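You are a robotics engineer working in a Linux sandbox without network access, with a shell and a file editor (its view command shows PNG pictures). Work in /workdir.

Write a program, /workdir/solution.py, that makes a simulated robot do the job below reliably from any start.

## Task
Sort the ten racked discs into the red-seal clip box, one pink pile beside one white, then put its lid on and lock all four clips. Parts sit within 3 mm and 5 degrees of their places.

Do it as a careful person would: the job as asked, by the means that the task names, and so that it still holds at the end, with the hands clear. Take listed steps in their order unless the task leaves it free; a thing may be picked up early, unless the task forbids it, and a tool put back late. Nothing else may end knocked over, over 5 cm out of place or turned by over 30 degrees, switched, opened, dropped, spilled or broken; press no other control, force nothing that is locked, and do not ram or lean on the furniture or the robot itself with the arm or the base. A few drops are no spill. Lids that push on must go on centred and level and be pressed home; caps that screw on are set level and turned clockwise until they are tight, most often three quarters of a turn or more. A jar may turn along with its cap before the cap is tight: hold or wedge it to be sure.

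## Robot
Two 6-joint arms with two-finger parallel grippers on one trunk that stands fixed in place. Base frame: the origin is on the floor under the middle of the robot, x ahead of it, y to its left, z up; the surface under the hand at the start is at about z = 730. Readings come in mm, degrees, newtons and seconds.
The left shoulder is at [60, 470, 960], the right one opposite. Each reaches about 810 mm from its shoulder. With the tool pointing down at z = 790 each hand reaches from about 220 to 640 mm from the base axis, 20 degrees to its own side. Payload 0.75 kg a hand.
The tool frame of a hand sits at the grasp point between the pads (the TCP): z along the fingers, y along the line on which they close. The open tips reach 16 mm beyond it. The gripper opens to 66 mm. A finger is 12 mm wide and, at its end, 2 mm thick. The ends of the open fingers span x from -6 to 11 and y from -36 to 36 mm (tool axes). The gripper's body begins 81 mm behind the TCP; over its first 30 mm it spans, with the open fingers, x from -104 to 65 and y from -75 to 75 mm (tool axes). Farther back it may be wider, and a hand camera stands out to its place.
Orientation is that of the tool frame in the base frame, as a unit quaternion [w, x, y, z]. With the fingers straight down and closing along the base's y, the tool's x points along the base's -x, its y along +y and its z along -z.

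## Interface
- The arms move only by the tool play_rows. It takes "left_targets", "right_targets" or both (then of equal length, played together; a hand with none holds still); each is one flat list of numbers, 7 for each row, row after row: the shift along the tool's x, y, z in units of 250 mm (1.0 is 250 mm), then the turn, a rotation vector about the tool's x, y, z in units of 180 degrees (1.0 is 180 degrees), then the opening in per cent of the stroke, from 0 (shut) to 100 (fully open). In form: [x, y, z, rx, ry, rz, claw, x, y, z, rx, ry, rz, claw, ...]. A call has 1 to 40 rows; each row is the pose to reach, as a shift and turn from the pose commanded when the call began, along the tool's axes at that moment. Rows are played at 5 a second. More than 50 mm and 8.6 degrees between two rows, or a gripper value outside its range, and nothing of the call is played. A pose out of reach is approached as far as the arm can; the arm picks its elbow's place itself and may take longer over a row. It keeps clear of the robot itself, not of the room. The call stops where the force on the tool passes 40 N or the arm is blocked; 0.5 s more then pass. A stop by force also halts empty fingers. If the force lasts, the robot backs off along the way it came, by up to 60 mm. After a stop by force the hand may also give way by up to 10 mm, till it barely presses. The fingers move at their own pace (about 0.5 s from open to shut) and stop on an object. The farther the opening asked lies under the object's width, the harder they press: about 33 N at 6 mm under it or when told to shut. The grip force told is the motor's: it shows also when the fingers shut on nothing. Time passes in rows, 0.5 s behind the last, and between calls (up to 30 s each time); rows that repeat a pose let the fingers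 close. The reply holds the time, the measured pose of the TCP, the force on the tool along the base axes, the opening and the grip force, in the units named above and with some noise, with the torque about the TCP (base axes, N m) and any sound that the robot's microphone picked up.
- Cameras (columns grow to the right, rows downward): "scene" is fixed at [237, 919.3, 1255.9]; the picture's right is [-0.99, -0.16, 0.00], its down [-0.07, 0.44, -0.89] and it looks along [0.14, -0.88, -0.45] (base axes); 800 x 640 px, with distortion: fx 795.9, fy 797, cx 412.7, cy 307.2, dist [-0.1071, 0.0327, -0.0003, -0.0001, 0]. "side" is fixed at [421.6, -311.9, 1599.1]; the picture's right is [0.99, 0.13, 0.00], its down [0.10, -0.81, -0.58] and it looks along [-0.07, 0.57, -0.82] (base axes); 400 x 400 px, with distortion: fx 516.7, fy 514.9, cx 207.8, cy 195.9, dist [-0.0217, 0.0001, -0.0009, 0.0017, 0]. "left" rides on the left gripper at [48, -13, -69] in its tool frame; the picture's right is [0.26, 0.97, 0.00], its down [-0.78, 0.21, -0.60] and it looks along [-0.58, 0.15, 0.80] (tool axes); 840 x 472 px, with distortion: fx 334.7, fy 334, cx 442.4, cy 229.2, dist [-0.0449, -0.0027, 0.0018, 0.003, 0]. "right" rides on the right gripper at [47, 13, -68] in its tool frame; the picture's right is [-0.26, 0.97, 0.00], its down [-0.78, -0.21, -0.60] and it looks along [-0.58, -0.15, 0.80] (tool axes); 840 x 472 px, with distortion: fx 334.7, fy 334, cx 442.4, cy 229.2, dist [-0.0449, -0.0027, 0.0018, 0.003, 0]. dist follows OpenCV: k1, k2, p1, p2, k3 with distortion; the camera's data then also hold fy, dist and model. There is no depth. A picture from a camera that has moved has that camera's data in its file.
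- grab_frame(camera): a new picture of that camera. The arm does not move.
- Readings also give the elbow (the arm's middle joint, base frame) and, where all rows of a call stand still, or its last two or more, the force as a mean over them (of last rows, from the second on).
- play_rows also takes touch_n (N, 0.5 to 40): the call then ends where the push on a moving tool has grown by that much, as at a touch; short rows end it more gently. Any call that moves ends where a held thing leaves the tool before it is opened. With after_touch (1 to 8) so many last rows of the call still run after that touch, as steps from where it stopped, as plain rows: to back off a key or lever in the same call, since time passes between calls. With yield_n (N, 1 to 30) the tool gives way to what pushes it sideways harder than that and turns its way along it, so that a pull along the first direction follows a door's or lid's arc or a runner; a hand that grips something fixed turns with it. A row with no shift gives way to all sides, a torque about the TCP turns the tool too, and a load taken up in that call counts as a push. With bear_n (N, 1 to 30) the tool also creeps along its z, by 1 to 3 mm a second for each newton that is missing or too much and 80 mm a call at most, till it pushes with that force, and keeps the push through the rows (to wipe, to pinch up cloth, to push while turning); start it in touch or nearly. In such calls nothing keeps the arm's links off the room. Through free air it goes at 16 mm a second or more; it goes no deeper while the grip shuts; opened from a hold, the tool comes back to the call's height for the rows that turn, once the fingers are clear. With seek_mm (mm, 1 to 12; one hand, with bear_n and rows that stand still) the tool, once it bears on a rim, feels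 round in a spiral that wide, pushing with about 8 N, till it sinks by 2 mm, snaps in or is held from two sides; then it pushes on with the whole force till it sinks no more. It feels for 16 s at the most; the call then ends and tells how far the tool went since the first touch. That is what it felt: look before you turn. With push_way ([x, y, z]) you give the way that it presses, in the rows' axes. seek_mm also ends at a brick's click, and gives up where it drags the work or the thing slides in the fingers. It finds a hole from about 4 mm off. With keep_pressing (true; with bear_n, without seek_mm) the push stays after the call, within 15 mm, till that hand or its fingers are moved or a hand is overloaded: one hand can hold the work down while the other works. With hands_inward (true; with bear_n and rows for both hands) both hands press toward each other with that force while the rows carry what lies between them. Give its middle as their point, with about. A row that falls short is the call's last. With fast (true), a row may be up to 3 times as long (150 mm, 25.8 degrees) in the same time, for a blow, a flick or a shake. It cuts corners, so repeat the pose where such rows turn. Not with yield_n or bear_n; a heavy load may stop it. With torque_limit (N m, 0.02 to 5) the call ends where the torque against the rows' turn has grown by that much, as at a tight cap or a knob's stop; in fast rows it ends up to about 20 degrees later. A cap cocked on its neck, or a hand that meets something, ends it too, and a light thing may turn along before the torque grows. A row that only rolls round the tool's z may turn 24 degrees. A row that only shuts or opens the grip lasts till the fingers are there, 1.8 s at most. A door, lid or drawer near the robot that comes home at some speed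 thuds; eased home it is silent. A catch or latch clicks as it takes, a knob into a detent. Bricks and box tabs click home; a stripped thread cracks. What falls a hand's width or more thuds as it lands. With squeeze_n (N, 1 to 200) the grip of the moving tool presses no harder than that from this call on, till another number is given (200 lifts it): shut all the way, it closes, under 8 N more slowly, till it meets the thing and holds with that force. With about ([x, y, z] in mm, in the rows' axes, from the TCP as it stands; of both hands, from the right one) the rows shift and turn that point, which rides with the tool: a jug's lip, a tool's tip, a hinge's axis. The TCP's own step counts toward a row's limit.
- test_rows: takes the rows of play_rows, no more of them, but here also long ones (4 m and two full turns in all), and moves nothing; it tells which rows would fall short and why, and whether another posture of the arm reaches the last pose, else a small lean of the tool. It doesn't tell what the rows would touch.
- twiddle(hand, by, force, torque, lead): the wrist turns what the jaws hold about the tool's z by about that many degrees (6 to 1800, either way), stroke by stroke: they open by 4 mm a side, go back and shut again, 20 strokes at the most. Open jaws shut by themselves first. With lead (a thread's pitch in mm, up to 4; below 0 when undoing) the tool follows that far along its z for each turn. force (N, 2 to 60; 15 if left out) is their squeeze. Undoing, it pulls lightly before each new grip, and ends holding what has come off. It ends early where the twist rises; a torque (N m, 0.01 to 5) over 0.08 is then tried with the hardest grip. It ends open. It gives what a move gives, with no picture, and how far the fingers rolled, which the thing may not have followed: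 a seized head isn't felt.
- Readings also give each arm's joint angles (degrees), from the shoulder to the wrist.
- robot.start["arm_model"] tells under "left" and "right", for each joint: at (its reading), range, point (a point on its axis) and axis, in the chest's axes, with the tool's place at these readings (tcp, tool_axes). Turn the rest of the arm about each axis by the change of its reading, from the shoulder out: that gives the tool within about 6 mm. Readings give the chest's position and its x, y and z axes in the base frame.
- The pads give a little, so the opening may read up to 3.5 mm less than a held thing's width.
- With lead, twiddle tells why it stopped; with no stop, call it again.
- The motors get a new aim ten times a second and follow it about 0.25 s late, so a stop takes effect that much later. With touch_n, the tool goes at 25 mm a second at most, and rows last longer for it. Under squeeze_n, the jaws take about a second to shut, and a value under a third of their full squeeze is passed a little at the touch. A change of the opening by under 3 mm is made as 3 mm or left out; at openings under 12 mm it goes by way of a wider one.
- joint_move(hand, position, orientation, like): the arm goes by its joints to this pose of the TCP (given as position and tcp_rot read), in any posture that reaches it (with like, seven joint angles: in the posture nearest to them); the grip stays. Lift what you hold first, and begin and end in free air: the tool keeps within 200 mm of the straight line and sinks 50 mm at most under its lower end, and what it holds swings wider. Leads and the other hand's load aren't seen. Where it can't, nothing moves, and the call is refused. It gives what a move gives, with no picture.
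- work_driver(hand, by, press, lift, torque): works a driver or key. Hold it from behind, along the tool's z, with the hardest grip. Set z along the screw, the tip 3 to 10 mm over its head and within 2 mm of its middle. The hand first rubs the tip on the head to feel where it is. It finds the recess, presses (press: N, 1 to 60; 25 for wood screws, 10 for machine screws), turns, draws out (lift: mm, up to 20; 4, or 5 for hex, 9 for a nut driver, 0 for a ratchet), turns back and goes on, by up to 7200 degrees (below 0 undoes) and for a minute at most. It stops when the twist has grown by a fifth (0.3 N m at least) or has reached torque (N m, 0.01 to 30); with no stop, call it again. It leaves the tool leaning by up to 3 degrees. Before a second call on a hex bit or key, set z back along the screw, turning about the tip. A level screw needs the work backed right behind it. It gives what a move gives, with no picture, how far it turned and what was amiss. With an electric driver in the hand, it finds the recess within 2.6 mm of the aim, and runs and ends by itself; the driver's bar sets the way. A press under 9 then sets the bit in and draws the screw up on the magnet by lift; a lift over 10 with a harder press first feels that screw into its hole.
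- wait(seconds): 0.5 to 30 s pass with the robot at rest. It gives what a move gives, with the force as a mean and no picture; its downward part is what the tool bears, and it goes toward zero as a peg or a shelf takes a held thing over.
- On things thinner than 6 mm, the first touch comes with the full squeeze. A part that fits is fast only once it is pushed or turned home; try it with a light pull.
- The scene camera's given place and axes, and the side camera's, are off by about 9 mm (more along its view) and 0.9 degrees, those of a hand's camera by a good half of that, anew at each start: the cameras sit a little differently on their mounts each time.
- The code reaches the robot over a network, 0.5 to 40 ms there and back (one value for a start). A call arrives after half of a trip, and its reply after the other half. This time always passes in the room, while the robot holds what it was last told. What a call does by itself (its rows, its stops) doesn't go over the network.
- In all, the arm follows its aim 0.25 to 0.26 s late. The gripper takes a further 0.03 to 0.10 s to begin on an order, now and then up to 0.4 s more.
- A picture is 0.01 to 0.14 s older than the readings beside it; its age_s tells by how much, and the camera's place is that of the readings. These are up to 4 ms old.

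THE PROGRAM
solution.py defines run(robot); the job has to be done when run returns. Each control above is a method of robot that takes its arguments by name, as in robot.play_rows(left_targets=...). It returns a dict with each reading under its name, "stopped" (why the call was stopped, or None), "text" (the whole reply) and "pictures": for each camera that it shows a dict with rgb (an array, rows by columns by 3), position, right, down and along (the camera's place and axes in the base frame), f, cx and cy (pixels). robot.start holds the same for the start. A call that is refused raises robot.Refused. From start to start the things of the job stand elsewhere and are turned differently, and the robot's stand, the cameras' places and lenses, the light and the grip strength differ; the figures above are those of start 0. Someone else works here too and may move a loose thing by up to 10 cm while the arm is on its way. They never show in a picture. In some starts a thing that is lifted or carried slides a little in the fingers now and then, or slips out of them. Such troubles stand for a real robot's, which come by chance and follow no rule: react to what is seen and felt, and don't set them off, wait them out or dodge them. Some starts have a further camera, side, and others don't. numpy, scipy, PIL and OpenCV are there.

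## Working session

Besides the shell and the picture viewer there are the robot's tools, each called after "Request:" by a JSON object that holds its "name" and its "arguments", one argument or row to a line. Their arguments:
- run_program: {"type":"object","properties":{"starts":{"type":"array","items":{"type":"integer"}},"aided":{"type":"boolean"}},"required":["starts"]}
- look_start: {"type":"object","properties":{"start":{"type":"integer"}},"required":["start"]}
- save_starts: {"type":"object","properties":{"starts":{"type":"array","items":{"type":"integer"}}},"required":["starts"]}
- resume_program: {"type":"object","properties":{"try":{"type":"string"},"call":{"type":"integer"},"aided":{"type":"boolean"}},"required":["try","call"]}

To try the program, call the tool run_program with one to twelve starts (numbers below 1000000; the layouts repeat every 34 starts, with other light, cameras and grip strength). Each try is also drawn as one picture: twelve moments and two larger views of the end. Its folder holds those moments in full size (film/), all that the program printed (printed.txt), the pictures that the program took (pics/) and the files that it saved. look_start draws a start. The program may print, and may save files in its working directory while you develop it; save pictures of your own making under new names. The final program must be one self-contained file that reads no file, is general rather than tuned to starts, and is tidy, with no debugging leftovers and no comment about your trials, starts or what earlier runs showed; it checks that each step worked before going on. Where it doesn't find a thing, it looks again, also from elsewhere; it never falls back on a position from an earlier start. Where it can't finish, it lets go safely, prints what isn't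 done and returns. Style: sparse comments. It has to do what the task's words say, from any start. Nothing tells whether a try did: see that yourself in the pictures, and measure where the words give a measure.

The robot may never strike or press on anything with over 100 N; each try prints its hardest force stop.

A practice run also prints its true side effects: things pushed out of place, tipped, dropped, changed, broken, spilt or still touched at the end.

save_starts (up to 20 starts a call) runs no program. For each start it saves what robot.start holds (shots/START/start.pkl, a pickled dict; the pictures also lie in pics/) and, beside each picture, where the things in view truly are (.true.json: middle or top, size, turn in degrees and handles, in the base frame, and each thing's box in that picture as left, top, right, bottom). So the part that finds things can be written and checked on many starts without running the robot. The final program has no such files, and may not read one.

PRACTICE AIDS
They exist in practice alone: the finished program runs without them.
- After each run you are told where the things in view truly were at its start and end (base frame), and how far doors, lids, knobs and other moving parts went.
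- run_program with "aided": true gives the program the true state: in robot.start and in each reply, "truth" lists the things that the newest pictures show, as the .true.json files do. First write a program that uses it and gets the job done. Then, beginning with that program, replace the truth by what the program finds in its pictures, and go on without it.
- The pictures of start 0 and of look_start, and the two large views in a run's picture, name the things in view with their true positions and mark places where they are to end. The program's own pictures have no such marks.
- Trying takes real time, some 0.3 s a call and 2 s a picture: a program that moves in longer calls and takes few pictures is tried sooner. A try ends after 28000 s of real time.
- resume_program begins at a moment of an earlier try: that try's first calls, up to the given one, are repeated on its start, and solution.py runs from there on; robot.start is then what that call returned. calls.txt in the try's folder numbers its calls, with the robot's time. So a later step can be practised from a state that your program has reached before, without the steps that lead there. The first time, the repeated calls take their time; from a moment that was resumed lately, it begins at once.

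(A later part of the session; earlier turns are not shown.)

```bash
cd /workdir; ls; ls dev dev/src; wc -l dev/src/*; cat dev/src/00_head.py dev/src/10_vision.py
```

```text
dev
pics
runs
shots
solution.py
start0
dev:
a1.py
a10.py
a2.py
a3.py
a4.py
a5.py
a6.py
a7.py
a8.py
a9.py
aid.py
armerr.pkl
base0.py
e1.py
e2.py
e3.py
e4.py
e5.py
e6.py
e7.py
finger.pkl
load.py
m.png
m1.png
mk.sh
mont.py
old
plot.py
src
summ.py
t_search.py
tile.py
vis0.py

dev/src:
00_head.py
10_vision.py
20_arm.py
30_world.py
40_plan.py
50_robot.py
  112 dev/src/00_head.py
  290 dev/src/10_vision.py
  125 dev/src/20_arm.py
  284 dev/src/30_world.py
  138 dev/src/40_plan.py
  128 dev/src/50_robot.py
 1077 total
"""Sort the racked discs into the clip box, put its lid on and lock the clips.

Lengths are in mm, angles in degrees, poses are 4 x 4 matrices.
"""
import itertools

import cv2
import numpy as np
from scipy.ndimage import maximum_filter1d
from scipy.spatial import ConvexHull
from scipy.spatial.transform import Rotation

inv, norm = np.linalg.inv, np.linalg.norm
X, Y, Z = np.eye(3)
SIDES = ("left", "right")
TABLE = 730.0
BENCH_EDGE, BENCH_TOP = 185.0, 835.0

DISC_R, DISC_T, DISC_PITCH = 35.0, 1.2, 1.5
SLOTS = (-72.0, -36.0, 0.0, 36.0, 72.0)
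RACK = np.array([41.2, 90.3, 27.5])
DISC_IN_RACK = 45.0
BOX = np.array([79.5, 52.0, 60.0])
BOX_FLOOR = 2.2
PILE_X = 36.2
# The lid's frame lies in the plane of its seal.
LID = np.array([82.5, 55.0])
LID_ON_BLOCK, LID_ON_BOX = 48.25, 63.6
BLOCK = np.array([45.0, 25.0, 45.0])
HINGE = np.array([83.0, 54.4])
FLAP_HALF, FLAP_LENGTH = (27.5, 45.0), 21.0


class Trouble(Exception):
    """A step could not be done."""


# ---------------------------------------------------------------- geometry

def turn(v):
    return Rotation.from_rotvec(np.radians(v)).as_matrix()


def rotvec(R):
    return Rotation.from_matrix(R[:3, :3]).as_rotvec(degrees=True)


def pose(R=np.eye(3), p=(0, 0, 0)):
    T = np.eye(4)
    T[:3, :3], T[:3, 3] = R, p
    return T


def shift(x, y, z):
    return pose(p=(x, y, z))


def spin(x, y, z):
    return pose(turn((x, y, z)))


def twist(v):
    return pose(turn(v[3:]), v[:3])


def untwist(T):
    return np.r_[T[:3, 3], rotvec(T)]


def apply(T, P):
    return np.asarray(P, float) @ T[:3, :3].T + T[:3, 3]


def unit(v):
    return v / (norm(v, axis=-1, keepdims=True) + 1e-12)


def heading(T):
    return np.degrees(np.arctan2(T[1, 0], T[0, 0]))


def level(x, y, z, yaw):
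    return pose(turn((0, 0, yaw)), (x, y, z))


def adjoint(T):
    """Turns a small motion of a frame into that of a frame which sits at T in it."""
    back, A = T[:3, :3].T, np.zeros((6, 6))
    A[:3, :3] = A[3:, 3:] = back
    A[:3, 3:] = back @ np.radians(np.cross(np.eye(3), T[:3, 3])).T
    return A


def blend(A, B, t):
    R = A[:3, :3] @ turn(t * rotvec(inv(A) @ B))
    return pose(R, A[:3, 3] + t * (B[:3, 3] - A[:3, 3]))


def gap(A, B):
    return norm(A[:3, 3] - B[:3, 3]), norm(rotvec(inv(A) @ B))


def grid(*axes):
    return np.stack(np.meshgrid(*axes, indexing="ij"), -1).reshape(-1, len(axes)).astype(float)


def circle(radius, count):
    a = np.radians((np.arange(count) + 0.5) * 360 / count)
    return radius * np.c_[np.cos(a), 0 * a, np.sin(a)]


DOWN = spin(0, 180, 0)


# ------------------------------------------------------------------ vision

SOFTNESS = {"light": 0.4, "red": 1.2, "wood": 1.0, "any": 0.4}


class View:
    """A picture with its lens, the channels that show the things, and a mask."""

    def __init__(self, name, picture):
        self.name = name
        self.focal = np.array([picture["f"], picture.get("fy", picture["f"])])
        self.centre = np.array([picture["cx"], picture["cy"]])
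        self.dist = np.array(picture.get("dist", np.zeros(5)), float)
        axes = np.array([picture["right"], picture["down"], picture["along"]]).T
        self.given = pose(Rotation.from_matrix(axes).as_matrix(), picture["position"])
        self.pose = self.given
        self.rgb = cv2.GaussianBlur(np.asarray(picture["rgb"], np.float32), (0, 0), 0.8)
        r, g, b = cv2.split(self.rgb)
        total = r + g + b + 30
        light = np.log(total)
        red = 2 * (r - g - np.maximum(g - b, 0)) / total
        wood = 3 * (g - b) / total
        self.channels = {"light": light, "red": red, "wood": wood,
                         "any": cv2.merge([0.7 * light, red, wood])}
        self.floor = {name: 0.012 + 2.5 * grain(self.channels[name]) for name in ("light", "red", "wood")}
        self.floor["any"] = 1.2 * self.floor["light"]
        self.clear = np.zeros(light.shape, np.uint8)
        self.clear[4:-4, 4:-4] = 1

    def project(self, P):
        """Pixels of points given in the camera's frame."""
        z = np.maximum(P[..., 2], 1)
        x, y = P[..., 0] / z, P[..., 1] / z
        r = np.minimum(x * x + y * y, 2.6 if self.name in SIDES else 0.8)
        k1, k2, p1, p2, k3 = self.dist
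        g = 1 + r * (k1 + r * (k2 + r * k3))
        uv = np.stack([x * g + 2 * p1 * x * y + p2 * (r + 2 * x * x),
                       y * g + p1 * (r + 2 * y * y) + 2 * p2 * x * y], -1)
        return np.where(P[..., 2:] > 5, uv * self.focal + self.centre, -1000)

    def pixels(self, P):
        return self.project(apply(inv(self.pose), P))

    def shows(self, uv):
        return sample(self.clear, uv, cv2.INTER_NEAREST, cv2.BORDER_CONSTANT) > 0

    def hide(self, P, margin=3):
        """Masks the convex hull of points given in the camera's frame."""
        P = P[P[:, 2] > 5]
        if len(P) > 2:
            hull = cv2.convexHull(np.clip(self.project(P), -4000, 4000).astype(np.int32))
            cv2.fillConvexPoly(self.clear, hull, 0)
            cv2.polylines(self.clear, [hull], True, 0, 2 * margin + 1)


def grain(image):
    image = cv2.blur(image, (1, 4))
    return 1.48 * float(np.median(abs(image[::3, 2:] - image[::3, :-2])))


def sample(image, uv, how=cv2.INTER_LINEAR, border=cv2.BORDER_REPLICATE):
    grid = uv.reshape(-1, uv.shape[-2], 2).astype(np.float32)
    out = cv2.remap(image, grid, None, how, borderMode=border)
    return out.reshape(uv.shape[:-1] + image.shape[2:])


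class Edges:
    """Points on an outline, with tangents and directions to the brighter side."""

    def __init__(self, channel, points, tangents, inward):
        self.channel = channel
        self.points, self.tangents, self.inward = points, tangents, inward

    def only(self, keep):
        return Edges(self.channel, self.points[keep], self.tangents[keep], self.inward[keep])

    def moved(self, T):
        R = T[:3, :3].T
        return Edges(self.channel, apply(T, self.points), self.tangents @ R, self.inward @ R)


class Match:
    """Edge strength across an outline, as seen with the thing at T in the camera's frame."""

    def __init__(self, view, edges, T, reach):
        seen = edges.moved(T)
        uv = view.project(seen.points)
        along = unit(view.project(seen.points + 0.1 * seen.tangents) - uv)
        normal = along[:, ::-1] * (-1, 1)
        normal *= np.sign(((view.project(seen.points + 0.1 * seen.inward) - uv) * normal).sum(1))[:, None]
        self.visible = view.shows(uv)
        self.offsets = np.arange(-reach, reach + 0.1, 0.5)
        scale = view.focal[0] / max(np.median(seen.points[:, 2]), 1)
        k = int(np.clip(round(2 * SOFTNESS[edges.channel] * scale), 2, 5))
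        line = uv[:, None] + np.arange(-2 * reach - k, 2 * reach + k + 1)[:, None] * normal[:, None] / 2
        profile = sum(sample(view.channels[edges.channel], line + t * along[:, None])
                      for t in (-1.5, 0, 1.5)) / 3
        step = (profile[:, 2 * k:] - profile[:, :-2 * k]) / view.floor[edges.channel]
        self.strength = (norm(step, axis=2) if step.ndim == 3 else step) * view.shows(line[:, k:-k])
        slope = np.stack([((view.project(seen.points + 0.01 * e) - uv) * normal).sum(1) / 0.01
                          for e in np.eye(3)], 1)
        own = slope @ T[:3, :3]
        self.by_camera = -np.c_[slope, np.radians(np.cross(seen.points, slope))]
        self.by_thing = np.c_[own, np.radians(np.cross(edges.points, own))]

        reach = max(reach, 2)
        i = (self.strength * np.exp(-0.5 * (self.offsets / reach) ** 2)).argmax(1)
        i = np.clip(i, 1, len(self.offsets) - 2)
        a, b, c = (self.strength[np.arange(len(i)), i + j] for j in (-1, 0, 1))
        self.error = self.offsets[i] + 0.5 * np.clip(0.5 * (a - c) / np.minimum(a - 2 * b + c, -1e-6), -1, 1)
        self.found = self.visible & (b >= a) & (b >= c) & (b > 1)
        self.weight = self.found * np.clip(b / 2.5, 0, 1) / (1 + (3 * self.error / reach) ** 2) ** 2
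        self.good = self.found & (abs(self.error) < 0.7 + 0.25 * k)
        self.lengthwise = abs(edges.tangents[:, 0]) > 0.7
        self.normal = normal


def settle(matches, prior, start=None, spread=0.0):
    """Fits a state with covariance prior to the edges that matches(state, reach) yields.

    matches gives (Match, Jacobian) pairs. Returns the state, its covariance and the last pairs.
    """
    n = len(prior)
    state = np.zeros(n) if start is None else start
    root = np.linalg.cholesky(prior + 1e-9 * np.eye(n))
    for reach in (6, 4, 3, 2, 2) if spread < 6 else (9, 6, 4, 3, 2, 2):
        pairs = matches(state, reach)
        J = np.vstack([j for _, j in pairs]) @ root
        w = np.concatenate([m.weight for m, _ in pairs])
        e = np.concatenate([m.error for m, _ in pairs])
        white = np.linalg.solve(root, state)
        cover = inv(np.eye(n) + J.T @ (J * w[:, None]))
        state = state + root @ cover @ (J.T @ (w * e) - white)
    return state, root @ cover @ root.T, matches(state, 2)


def gamble(matches, prior, state, rng, most=60):
    """Draws states from the prior and homes in on the one whose edges lie best on the picture's."""
    root = np.linalg.cholesky(prior + 1e-9 * np.eye(len(prior)))
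    pairs = matches(state, 2)
    J = np.vstack([j[m.visible] for m, j in pairs]) @ root
    if len(J) < 8:
        return state, 0.0
    _, size, axes = np.linalg.svd(J / np.sqrt(len(J)), full_matrices=False)
    spread = norm(size)
    if spread < 1.2:
        return state, spread
    reach = int(min(most, 4 * spread + 3))
    pairs = matches(state, reach)
    merit = np.clip(np.vstack([m.strength[m.visible] for m, _ in pairs]) / 3, 0, 1)
    thin = slice(None, None, max(1, len(J) // 200))
    merit, J = merit[thin], J[thin]
    axes, size = axes[size > 0.4], size[size > 0.4]
    J, home = J @ axes.T, axes @ np.linalg.solve(root, state)
    rows = np.arange(len(J))
    best, width = np.zeros((1, len(axes))), 1.3 * size
    for blur in (9, 5, 3, 1.5, 0.7):
        blur = min(blur, spread / 2)
        wide = maximum_filter1d(merit, int(2 * blur) * 2 + 1, axis=1)
        wide = np.pad(wide - wide.mean(1, keepdims=True), ((0, 0), (1, 1)))
        draws = best[rng.integers(len(best), size=4000 if spread > 6 else 800)]
        draws = np.vstack([best, draws + rng.normal(size=draws.shape) * width / size])
        index = np.clip(np.rint(2 * (draws @ J.T + reach)) + 1, 0, wide.shape[1] - 1).astype(int)
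        score = wide[rows, index].sum(1) - 0.5 * ((draws + home) ** 2).sum(1)
        best, width = draws[np.argsort(-score)[:25]], np.minimum(size, 0.6 * blur)
    return state + root @ axes.T @ best[0], spread


def agreement(pairs):
    """The share of the visible outline that lies on edges, and how many of its points do."""
    good = sum(int(m.good.sum()) for m, _ in pairs)
    return good / max(1, sum(int(m.visible.sum()) for m, _ in pairs)), good


# ---------------------------------------------------------------- outlines

def ring(hx, hy, radius):
    points, normals = [], []
    for k in range(4):
        a, b = (hx, hy) if k % 2 == 0 else (hy, hx)
        R = turn((0, 0, 90 * k))
        for t in np.linspace(-1, 1, 14 if k % 2 == 0 else 20):
            points.append(R @ (a, t * (b - radius - 2), 0))
            normals.append(R[:, 0])
        for t in (22.5, 45, 67.5):
            d = turn((0, 0, t))[:, 0]
            points.append(R @ ((a - radius, b - radius, 0) + radius * d))
            normals.append(R @ d)
    return np.array(points), np.array(normals)


def band(channel, outer, inner):
    """Outline of a bright band; each border is half length, half width, radius, top, bottom."""
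    borders = [(*ring(*size[:3]), size[3], size[4], sign) for size, sign in ((outer, 1), (inner, -1))]

    def outline(eye):
        parts = []
        for P, N, top, bottom, sign in borders:
            height = np.where(((eye - P) * N).sum(1) * sign > 0, bottom, top)
            parts.append((P + height[:, None] * Z, np.cross(Z, N), -sign * N))
        return Edges(channel, *map(np.vstack, zip(*parts)))
    return outline


def disc_outline(eye):
    """A disc lies in the xz plane of its frame."""
    out = circle(1, 60)
    P = DISC_R * out
    face = np.sign(eye[1]) * np.where(((eye - P) * out).sum(1) > 0, -1, 1)
    return Edges("any", P + face[:, None] * DISC_T / 2 * Y, np.cross(Y, out), -out)


def rack_outline(eye):
    parts = []
    for k in range(4):
        a, b = RACK[:2] if k % 2 == 0 else RACK[1::-1]
        out, along, _ = turn((0, 0, 90 * k)).T
        near = eye @ out > a
        t = np.linspace(-0.92, 0.92, 32 if k % 2 == 0 else 20)[:, None]
        parts.append((a * out + t * b * along + (0 if near else RACK[2]) * Z,
                      0 * t + along, 0 * t + (Z if near else -out)))
    return Edges("wood", *map(np.vstack, zip(*parts)))


OUTLINES = {"box": band("light", (79.5, 52.0, 12.2, 58.3, 56.5), (74.4, 46.9, 9.4, 60.4, 55.0)),
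            "lid": band("red", (79.8, 52.4, 13.2, 0, 0), (73.4, 46.2, 9.2, 0.1, -0.2)),
            "disc": disc_outline, "rack": rack_outline}


def crossing(T, axis, eye, P):
    """Where the sight lines from P to the eye cross a plane of the frame T, if they do."""
    eye, P = apply(inv(T), eye), apply(inv(T), P)
    t = P[:, axis] / (P[:, axis] - eye[axis] + 1e-9)
    between = (t > 0) & (t < 1) & (abs(P[:, axis]) > 3)
    return np.where(between[:, None], P + t[:, None] * (eye - P), 1e4)


def behind_disc(T, eye, P):
    return norm(crossing(T, 1, eye, P), axis=1) < DISC_R + 2


def behind_lid(T, eye, P):
    hit = abs(crossing(T, 2, eye, P)[:, :2])
    return ((hit < LID + 3).all(1) | (hit < (HINGE[0] + FLAP_LENGTH + 2, FLAP_HALF[0] + 2)).all(1)
            | (hit < (FLAP_HALF[1] + 2, HINGE[1] + FLAP_LENGTH + 2)).all(1))


# Three straight edges of the finger on the tool's +y side, with the jaws shut.
FINGER_LINES = (((8.06, 3.07, 14.83), (15.14, 18.25, -20.21), 14, (-0.7, -0.7, -0.3)),
                ((6.0, 0.04, 16.83), (0.0, 0.17, 16.75), 5, (0, 1, -0.3)),
                ((-3.71, 0.54, 11.86), (-23.95, 6.14, -44.22), 22, (0.6, 1, 0)))
FINGER_HULLS = (np.array([(x, y, z) for x in (-2.5, 8.5) for y, z in ((-0.5, 17.5), (2.5, 17.5))]
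                         + [(x, y, -21) for x in (-17, 16) for y in (3, 19)]),
                np.array([(x, y, z) for y in (4, 28) for x, z in
                          ((15, -21), (25, -33), (30, -44), (29, -54), (24, -62), (-30, -60), (-26, -46))]
                         + [(-17, 3, -21), (-17, 19, -21), (16, 3, -21), (16, 19, -21)], float))
TIP = np.array([2.9, 0.0, 16.6])


def finger_outline(opening):
    parts = []
    for (a, b, n, inward), sign in itertools.product(FINGER_LINES, (1, -1)):
        t, mirror = np.linspace(0, 1, n)[:, None], np.array([1, sign, 1])
        way = np.subtract(b, a)
        parts.append(((a + t * way + opening / 2 * Y) * mirror, 0 * t + unit(way) * mirror,
                      0 * t - np.multiply(inward, mirror)))
    return Edges("light", *map(np.vstack, zip(*parts)))


def fit_mount(shots, mount):
    """The hand camera's true pose on the tool, from (view, opening) pairs that show the fingers."""
    across, along = np.arange(-13, 13.1, 1.3), np.arange(-26, 26.1, 2.0)
    moves = np.stack(np.meshgrid(across, across, along), -1).reshape(-1, 3)
    score = 0
    for view, opening in shots:
        edges = finger_outline(opening)
        normal = Match(view, edges, inv(mount), 2).normal
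        uv = view.project(apply(inv(mount), edges.points) - moves[:, None])
        light = cv2.GaussianBlur(view.channels["light"], (0, 0), 2.5)
        score += np.clip(sample(light, uv + 4 * normal) - sample(light, uv - 4 * normal), -0.4, 0.4).mean(1)

    def matches(state, reach):
        found = [Match(v, finger_outline(o), inv(mount @ twist(state)), reach) for v, o in shots]
        return [(m, m.by_camera) for m in found]

    prior = np.diag(np.square([5, 5, 9, 0.5, 0.5, 0.5])) * 4
    state, _, pairs = settle(matches, prior, np.r_[moves[score.argmax()], 0, 0, 0], 9)
    return mount @ twist(state), agreement(pairs)[0]
```

```bash
cd /workdir; cat dev/src/20_arm.py dev/src/30_world.py
```

```text
# -------------------------------------------------------------------- arms

UPPER, FORE, HAND, KINK = np.hypot(300, 60), 300.0, 200.0, np.degrees(np.arctan2(60, 300))
STROKE = 66.0
JOINT_LOW = np.array([-170, -95, 22, -165, 14, -166])
JOINT_HIGH = np.array([170, 72 + KINK, 160, 165, 118, 166])
JOINT_MIDDLE = np.array([0, 30, 90, 0, 60, 0])
STIFFNESS = np.array([67, 250, 230, 30, 50, 8.0])
# Errors of the readings: joint offsets, joint gains, a shift of the tool, and a rest that varies with posture.
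REST_DOUBT = np.array([0.07, 0.06, 0.07, 0.14, 0.14, 0.14])
ARM_DOUBT = np.r_[1.8, 1.2, 1.5, 3.5, 4.0, 3.0, [0.7] * 6, 0.7, 0.7, 3.0, REST_DOUBT]


def about(axis, angle):
    c, s = np.cos(np.radians(angle)), np.sin(np.radians(angle))
    return np.array([[c, 0, s], [0, 1, 0], [-s, 0, c]] if axis == "y" else [[c, -s, 0], [s, c, 0], [0, 0, 1]])


class Arm:
    """Kinematics of one arm, and what is known of how it differs from its readings."""

    def __init__(self, side, start):
        self.side = side
        self.shoulder = np.add(start["chest position"], start["arm_model"][side]["point"][1])
        self.read(start)
        self.command = self.joints.copy()
        self.asked = self.opening
        self.given_mount = inv(self.forward(self.joints)) @ View(side, start["pictures"][side]).given
        self.error = np.zeros(len(ARM_DOUBT))
        self.trim = np.zeros((2, 6))
        self.in_step = False

    def read(self, reply):
        w, x, y, z = reply[self.side + "_tcp_rot"]
        T = pose(Rotation.from_quat([x, y, z, w]).as_matrix(), reply[self.side + "_position"])
        self.joints = self.inverse(T)
        self.opening = reply[self.side + "_gripper_width"]
        self.force = np.array(reply[self.side + "_wrist_force"])

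    def elbow(self, q):
        return self.shoulder + about("z", q[0]) @ about("y", q[1])[:, 2] * UPPER

    def forward(self, q):
        R = about("z", q[0]) @ about("y", q[1] + q[2])
        wrist = self.elbow(q) + R[:, 2] * FORE
        R = R @ about("z", q[3]) @ about("y", q[4]) @ about("z", q[5])
        return pose(R, wrist + R[:, 2] * HAND)

    def inverse(self, T):
        """Joint angles with the elbow up; out of reach, those of the stretched arm."""
        w = T[:3, 3] - T[:3, 2] * HAND - self.shoulder
        waist, out = np.degrees(np.arctan2(w[1], w[0])), np.hypot(w[0], w[1])
        bend = np.arccos(np.clip((w @ w - UPPER ** 2 - FORE ** 2) / (2 * UPPER * FORE), -1, 1))
        lean = np.arctan2(out, w[2]) - np.arctan2(FORE * np.sin(bend), UPPER + FORE * np.cos(bend))
        M = (about("z", waist) @ about("y", np.degrees(lean + bend))).T @ T[:3, :3]
        return np.r_[waist, np.degrees([lean, bend, np.arctan2(M[1, 2], M[0, 2]),
                                        np.arccos(np.clip(M[2, 2], -1, 1)), np.arctan2(M[2, 1], -M[2, 0])])]

    def true_joints(self, q, error):
        return q + error[:6] + error[6:12] * np.radians(q - JOINT_MIDDLE) + error[15:]

    def true_pose(self, q):
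        return self.forward(self.true_joints(q, self.error)) @ shift(*self.error[12:15])

    @property
    def pose(self):
        return self.true_pose(self.joints)

    def locate(self, change):
        """The tool's true pose with a change to the errors, and how it varies with them."""
        error = self.error + change
        q, end = self.true_joints(self.joints, error), shift(*error[12:15])
        T = self.forward(q) @ end
        J = np.array([untwist(inv(T) @ self.forward(q + 0.01 * e) @ end) / 0.01 for e in np.eye(6)]).T
        return T, np.c_[J, J * np.radians(self.joints - JOINT_MIDDLE), np.eye(6, 3), J]

    def aim(self, T):
        """The readings at which the tool truly has pose T."""
        q = wanted = self.inverse(T @ shift(*-self.error[12:15]))
        for _ in range(2):
            q = q + wanted - self.true_joints(q, self.error)
        return q

    def reaches(self, q):
        return bool((q > JOINT_LOW).all() and (q < JOINT_HIGH).all())

    def lean(self, q, point, force):
        """What to add to the command so that a point of the tool presses with this force."""
        at = apply(self.forward(q), point)
        J = np.array([apply(self.forward(q + 0.01 * e), point) - at for e in np.eye(6)]) / np.radians(10)
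        return np.degrees(J @ force / STIFFNESS)

    def lags(self, q):
        """How far each joint rests from its command after turning forward, and after turning back."""
        def energy(q):
            T = self.forward(q)
            return 1.2 * self.elbow(q)[2] + 0.5 * apply(T, (0, 0, -HAND))[2] + 0.9 * apply(T, (-8, 0, -110))[2]

        rest = energy(q)
        load = np.array([rest - energy(q + 0.01 * e) for e in np.eye(6)]) / np.radians(0.01) / 300
        middle = np.array([0, 0.22, 0.16, 0, -0.05, 0]) + load * (0, 0.31, 0.21, 2.6, 1.5, 0)
        play = np.array([0.17, 0.4, 0.5, 0.25, 0.27, 0.2]) + load * (0, 0.13, 0, 0, 0, 0)
        return np.array([middle - play, middle + play]) + self.trim

    def commands(self, path):
        """Commands that lead the sticky joints along a path of readings."""
        q, command, out = self.joints.copy(), self.command.copy(), []
        for i, goal in enumerate(path):
            if i % 4 == 0 or i == len(path) - 1:
                lags = self.lags(goal)
            moves = abs(goal - q) > 0.03
            command = np.where(moves, goal - np.where(goal > q, lags[0], lags[1]), command)
            q = np.where(moves, goal, q)
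            out.append(command)
        return out

    def rows(self, commands, openings):
        home = inv(self.forward(self.command))
        rows = []
        for q, opening in zip(commands, openings):
            step = untwist(home @ self.forward(q))
            rows += [*step[:3] / 250, *step[3:] / 180, np.clip(100 * opening / STROKE, 0, 100)]
        return [float(v) for v in rows]


# ------------------------------------------------------------------- world

RESTING = np.array([1, 1, 0.01, 0.01, 0.01, 0.6])
FACE = np.vstack([circle(r, n) for r, n in ((8, 5), (16, 10), (23, 14), (29, 18))])


class Thing:
    """Something whose pose is tracked, relative to the base, to a tool or to another thing."""

    def __init__(self, kind):
        self.kind = kind
        self.parent = self.local = None
        self.height = TABLE + (LID_ON_BLOCK if kind == "lid" else 0)
        self.share, self.count, self.visible = 0.0, 0, 0
        self.tracked = True

    @property
    def pose(self):
        return self.local if self.parent is None else self.parent.pose @ self.local


class Disc:
    """One of the ten discs, with the colour seen on it so far."""

    def __init__(self, rack, slot):
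        self.rack, self.seat = rack, shift(0, slot, DISC_IN_RACK)
        self.red = self.weight = 0.0

    @property
    def colour(self):
        return "pink" if self.red > 0.1 * self.weight else "white"


class World:
    """A Kalman filter over the arms' errors, the cameras and the things."""

    def __init__(self, arms):
        self.arms = arms
        self.racks = [Thing("rack"), Thing("rack")]
        self.box, self.lid = Thing("box"), Thing("lid")
        self.disc = Thing("disc")
        self.piles = {"pink": Thing("disc"), "white": Thing("disc")}
        self.things = [*self.racks, self.box, self.lid, self.disc, *self.piles.values()]
        self.cameras = {name: Thing("camera") for name in (*SIDES, "scene", "side")}
        self.racked = [Disc(rack, slot) for rack in self.racks for slot in SLOTS]
        self.current = None
        self.block_pose = None
        self.wall = 530.0
        self.rng = np.random.default_rng(0)
        self.block, first = {}, 0
        for key in [*arms.values(), *self.cameras.values(), *self.things]:
            self.block[key] = slice(first, first + (len(ARM_DOUBT) if isinstance(key, Arm) else 6))
            first = self.block[key].stop
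        self.cover = np.zeros((first, first))
        for side, arm in arms.items():
            self.doubt(arm, ARM_DOUBT)
            self.place(self.cameras[side], arm.given_mount, np.zeros(6), arm)

    def doubt(self, key, sigma):
        self.cover[self.block[key], self.block[key]] += np.diag(np.square(sigma))

    def place(self, thing, local, sigma=np.zeros(6), parent=None):
        thing.local, thing.parent = local, parent
        self.cover[self.block[thing]] = self.cover[:, self.block[thing]] = 0
        self.doubt(thing, sigma)

    def travelled(self, arm, angles):
        """The part of a joint's error that varies with posture is forgotten as the joint turns."""
        keep = np.exp(-abs(angles) / 25)
        fade = np.ones(len(self.cover))
        fade[self.block[arm]][15:] = keep
        self.cover *= np.outer(fade, fade)
        self.doubt(arm, np.r_[np.zeros(15), REST_DOUBT * np.sqrt(1 - keep ** 2)])
        arm.error[15:] *= keep

    def frame(self, key, state, known):
        """The pose of a tool or thing at this state, and its change with the state."""
        if key not in known:
            block, slope = self.block[key], np.zeros((6, len(state)))
            if isinstance(key, Arm):
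                T, slope[:, block] = key.locate(state[block])
            else:
                T, slope[:, block] = key.local @ twist(state[block]), np.eye(6)
                if key.parent is not None:
                    above, moves = self.frame(key.parent, state, known)
                    T, slope = above @ T, slope + adjoint(T) @ moves
            known[key] = T, slope
        return known[key]

    def predict(self, view):
        camera = self.cameras[view.name]
        if camera.local is None:
            self.place(camera, view.given, (6, 6, 12, 0.7, 0.7, 0.7))
        view.pose = camera.pose

    def standing(self):
        """The discs outside the box whose places are known, with their poses."""
        found = [(d, d.rack.pose @ d.seat) for d in self.racked
                 if d.rack.local is not None and d is not self.current]
        return found + [(self.current, self.disc.pose)] if self.current else found

    def hidden(self, eye, P, thing=None):
        hidden = np.zeros(len(P), bool)
        for _, T in self.standing():
            hidden |= behind_disc(T, eye, P)
        if isinstance(self.lid.parent, Arm) and thing is not self.lid:
            hidden |= behind_lid(self.lid.pose, eye, P)
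        return hidden

    def outline(self, view, thing):
        T, eye = thing.pose, view.pose[:3, 3]
        edges = OUTLINES[thing.kind](apply(inv(T), eye))
        P = apply(T, edges.points)
        hidden = self.hidden(eye, P, thing)
        if thing.parent in self.racks:
            hidden |= P[:, 2] < TABLE + RACK[2] + 3
        return edges.only(~hidden)

    def fit(self, view, things, guess=True):
        """Fits the state to a picture, and notes for each thing how well it agrees."""
        outlines = {thing: self.outline(view, thing) for thing in things}
        outlines = {thing: edges for thing, edges in outlines.items() if len(edges.points)}
        for thing in things:
            thing.share, thing.count, thing.visible = 0.0, 0, 0

        def matches(state, reach):
            known, pairs = {}, []
            camera, slope = self.frame(self.cameras[view.name], state, known)
            for thing, edges in outlines.items():
                T, moves = self.frame(thing, state, known)
                match = Match(view, edges, inv(camera) @ T, reach)
                pairs.append((match, match.by_camera @ slope + match.by_thing @ moves))
            return pairs

        zero = np.zeros(len(self.cover))
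        if not outlines:
            return zero, self.cover
        state, spread = gamble(matches, self.cover, zero, self.rng) if guess else (zero, 9)
        tries = [settle(matches, self.cover, state, spread)]
        for _ in range(3 if spread > 10 else 0):
            if agreement(tries[-1][2])[0] > 0.75:
                break
            again = gamble(matches, self.cover, tries[-1][0] * self.rng.integers(2), self.rng)[0]
            tries.append(settle(matches, self.cover, again, spread))
        state, cover, pairs = max(tries, key=lambda t: agreement(t[2])[1])
        for thing, (match, _) in zip(outlines, pairs):
            thing.count, thing.visible = int(match.good.sum()), int(match.visible.sum())
            thing.share = thing.count / max(thing.visible, 1)
            # A thing that has slid along one of its sides still fits that side.
            for side in () if thing.kind == "disc" else (match.lengthwise, ~match.lengthwise):
                if (match.visible & side).sum() >= 10:
                    thing.share = min(thing.share, 1.8 * match.good[match.visible & side].mean())
        return state, cover

    def update(self, view, things=None):
        """Takes in a picture. Things that do not lie on its edges are left out; returns the others."""
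        things = [t for t in things or self.things if t.local is not None and t.tracked]
        for thing in things:
            if thing.parent is None:
                self.doubt(thing, 0.12 * RESTING)
        while things:
            state, cover = self.fit(view, things)
            bad = [t for t in things if t.share < 0.45 and t.count]
            if not bad:
                self.accept(state, cover)
                break
            things.remove(min(bad, key=lambda t: t.share))
        self.predict(view)
        seen = [t for t in things if t.count >= (10 if t.kind == "disc" else 16)]
        self.read_colours(view, seen)
        return seen

    def accept(self, state, cover):
        self.cover = (cover + cover.T) / 2
        for key, block in self.block.items():
            if isinstance(key, Arm):
                key.error += state[block]
            elif key.local is not None:
                key.local = key.local @ twist(state[block])

    def read_colours(self, view, seen):
        eye, red = view.pose[:3, 3], view.channels["red"]
        grey = np.median(red[::4, ::4])
        for disc, T in self.standing():
            if (self.disc if disc is self.current else disc.rack) not in seen:
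                continue
            P = apply(T, FACE)
            uv = view.pixels(P)
            keep = view.shows(uv) & ~self.hidden(eye, P) & (P[:, 2] > TABLE + RACK[2] + 6)
            distance = norm(eye - T[:3, 3])
            width = 2 * DISC_R * view.focal[0] * abs((eye - T[:3, 3]) @ T[:3, 1]) / distance ** 2
            if keep.sum() >= 6 and width > 9:
                weight = keep.mean() * min(width, 40)
                disc.red += weight * np.clip(np.median(sample(red, uv[keep])) - grey, -0.05, 0.25)
                disc.weight += weight

    def find(self, view, thing, near=None):
        """Looks for a thing all over the table, or round a place. Returns whether it was found."""
        before, best = (thing.local, self.cover.copy()), None
        for T in candidates(view, thing, near):
            if any(overlap(thing.kind, T, t) for t in self.things[:4] if t is not thing):
                continue
            self.place(thing, T, (60, 60, 0.3, 0.1, 0.1, 20))
            state, cover = self.fit(view, [thing], guess=False)
            enough = thing.share > 0.55 and thing.count >= (36 if thing.kind == "rack" else 55)
            if enough and (best is None or thing.count * thing.share > best[0]):
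                best = (thing.count * thing.share, T, state, cover)
        if best is None:
            thing.local, self.cover = before
            return False
        thing.local = best[1]
        self.accept(*best[2:])
        self.predict(view)
        return True


def overlap(kind, T, other):
    """Whether a thing at T would lie well inside another."""
    if other.local is None or other.parent is not None or not other.tracked:
        return False
    size = {"rack": RACK[:2], "box": BOX[:2], "lid": LID}
    inner = grid((-0.7, -0.35, 0, 0.35, 0.7), (-0.7, 0, 0.7), (0,)) * (*size[kind], 1)
    return bool((abs(apply(inv(other.pose) @ T, inner)[:, :2]) < size[other.kind] - 5).all(1).any())


def candidates(view, thing, near=None, count=6):
    """The poses at which the thing's rectangle best fits the picture as laid out on the table."""
    cell = 2.0
    middle, half = ((430, 110), 235) if near is None else (near[:2], 125)
    axis = (np.arange(2 * half + 1) - half) * cell
    gx, gy = np.meshgrid(axis, axis)
    channel, heights, size = {"rack": ("wood", (0, RACK[2]), RACK[:2]), "box": ("light", (57.5,), (77, 49.5)),
                              "lid": ("red", (0,), (76.6, 49.3))}[thing.kind]
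    layers = []
    for z in heights:
        uv = view.pixels(np.stack([gx + middle[0], gy + middle[1], 0 * gx + thing.height + z], -1))
        layer = cv2.GaussianBlur(sample(view.channels[channel], uv), (0, 0), 0.7)
        layers.append(np.where(view.shows(uv), layer / view.floor[channel], np.nan).astype(np.float32))
    peaks = []
    for yaw in range(0, 180, 3):
        R = about("z", yaw)[:2, :2]
        warp = np.c_[R, half - R @ (half, half)]
        maps = [cv2.warpAffine(m, warp, m.shape, flags=cv2.INTER_LINEAR | cv2.WARP_INVERSE_MAP,
                               borderValue=np.nan) for m in layers]
        eye = R.T @ (view.pose[:2, 3] - middle)
        score = 0
        for k, sign in itertools.product((0, 1), (1, -1)):
            if thing.kind == "rack":
                low, high = (np.roll(m, 2 * sign, 1 - k) - np.roll(m, -2 * sign, 1 - k) for m in maps)
                edge = np.where((eye[k] - (gx, gy)[k]) * sign > 0, low, high) / 6
            else:
                edge = (maps[0] - np.maximum(np.roll(maps[0], 3, 1 - k), np.roll(maps[0], -3, 1 - k))) / 2
            edge = np.nan_to_num(np.clip(edge, -0.3, 1))
            length = int(2 * (size[1 - k] - 8) / cell) | 1
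            line = cv2.blur(edge, (1, length) if k == 0 else (length, 1))
            line = cv2.dilate(line, np.ones((1, 3) if k == 0 else (3, 1)))
            score = score + np.roll(line, -sign * round(size[k] / cell), 1 - k)
        for _ in range(3):
            row, col = np.unravel_index(score.argmax(), score.shape)
            peaks.append((score[row, col], *(R @ (axis[col], axis[row]) + middle), yaw))
            score[max(row - 12, 0):row + 13, max(col - 12, 0):col + 13] = -9
    kept = []
    for _, x, y, yaw in sorted(peaks, reverse=True):
        again = any(np.hypot(x - a, y - b) < 20 and abs((yaw - c + 90) % 180 - 90) < 20 for a, b, c in kept)
        if 180 < x < 720 and not again and len(kept) < count:
            kept.append((x, y, yaw))
    return [level(x, y, thing.height, yaw) for x, y, yaw in kept]


def table_edge(views, lid):
    """Where the dark table meets the light wall behind the lid, or None."""
    xs, ys, slopes = np.arange(-30, 240, 2.0), np.arange(-380, 381, 8.0), np.arange(-0.05, 0.051, 0.01)
    score = np.zeros((len(slopes), len(xs) - 4))
    for view, (i, slope) in itertools.product(views, enumerate(slopes)):
        P = grid(xs, ys, (0,))
        P += (*lid[:2, 3], TABLE) + slope * P[:, 1:2] * X
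        uv = view.pixels(P).reshape(len(xs), -1, 2)
        clear = view.shows(uv) & ~behind_lid(lid, view.pose[:3, 3], P).reshape(len(xs), -1)
        light = sample(view.channels["light"], uv)
        score[i] += (np.clip(light[4:] - light[:-4], -0.3, 0.3) * clear[4:] * clear[:-4]).sum(1)
    score = np.where(xs[2:-2] > 45, score, 0)
    return lid[0, 3] + xs[2 + score.max(0).argmax()] if score.max() > 4 else None
```

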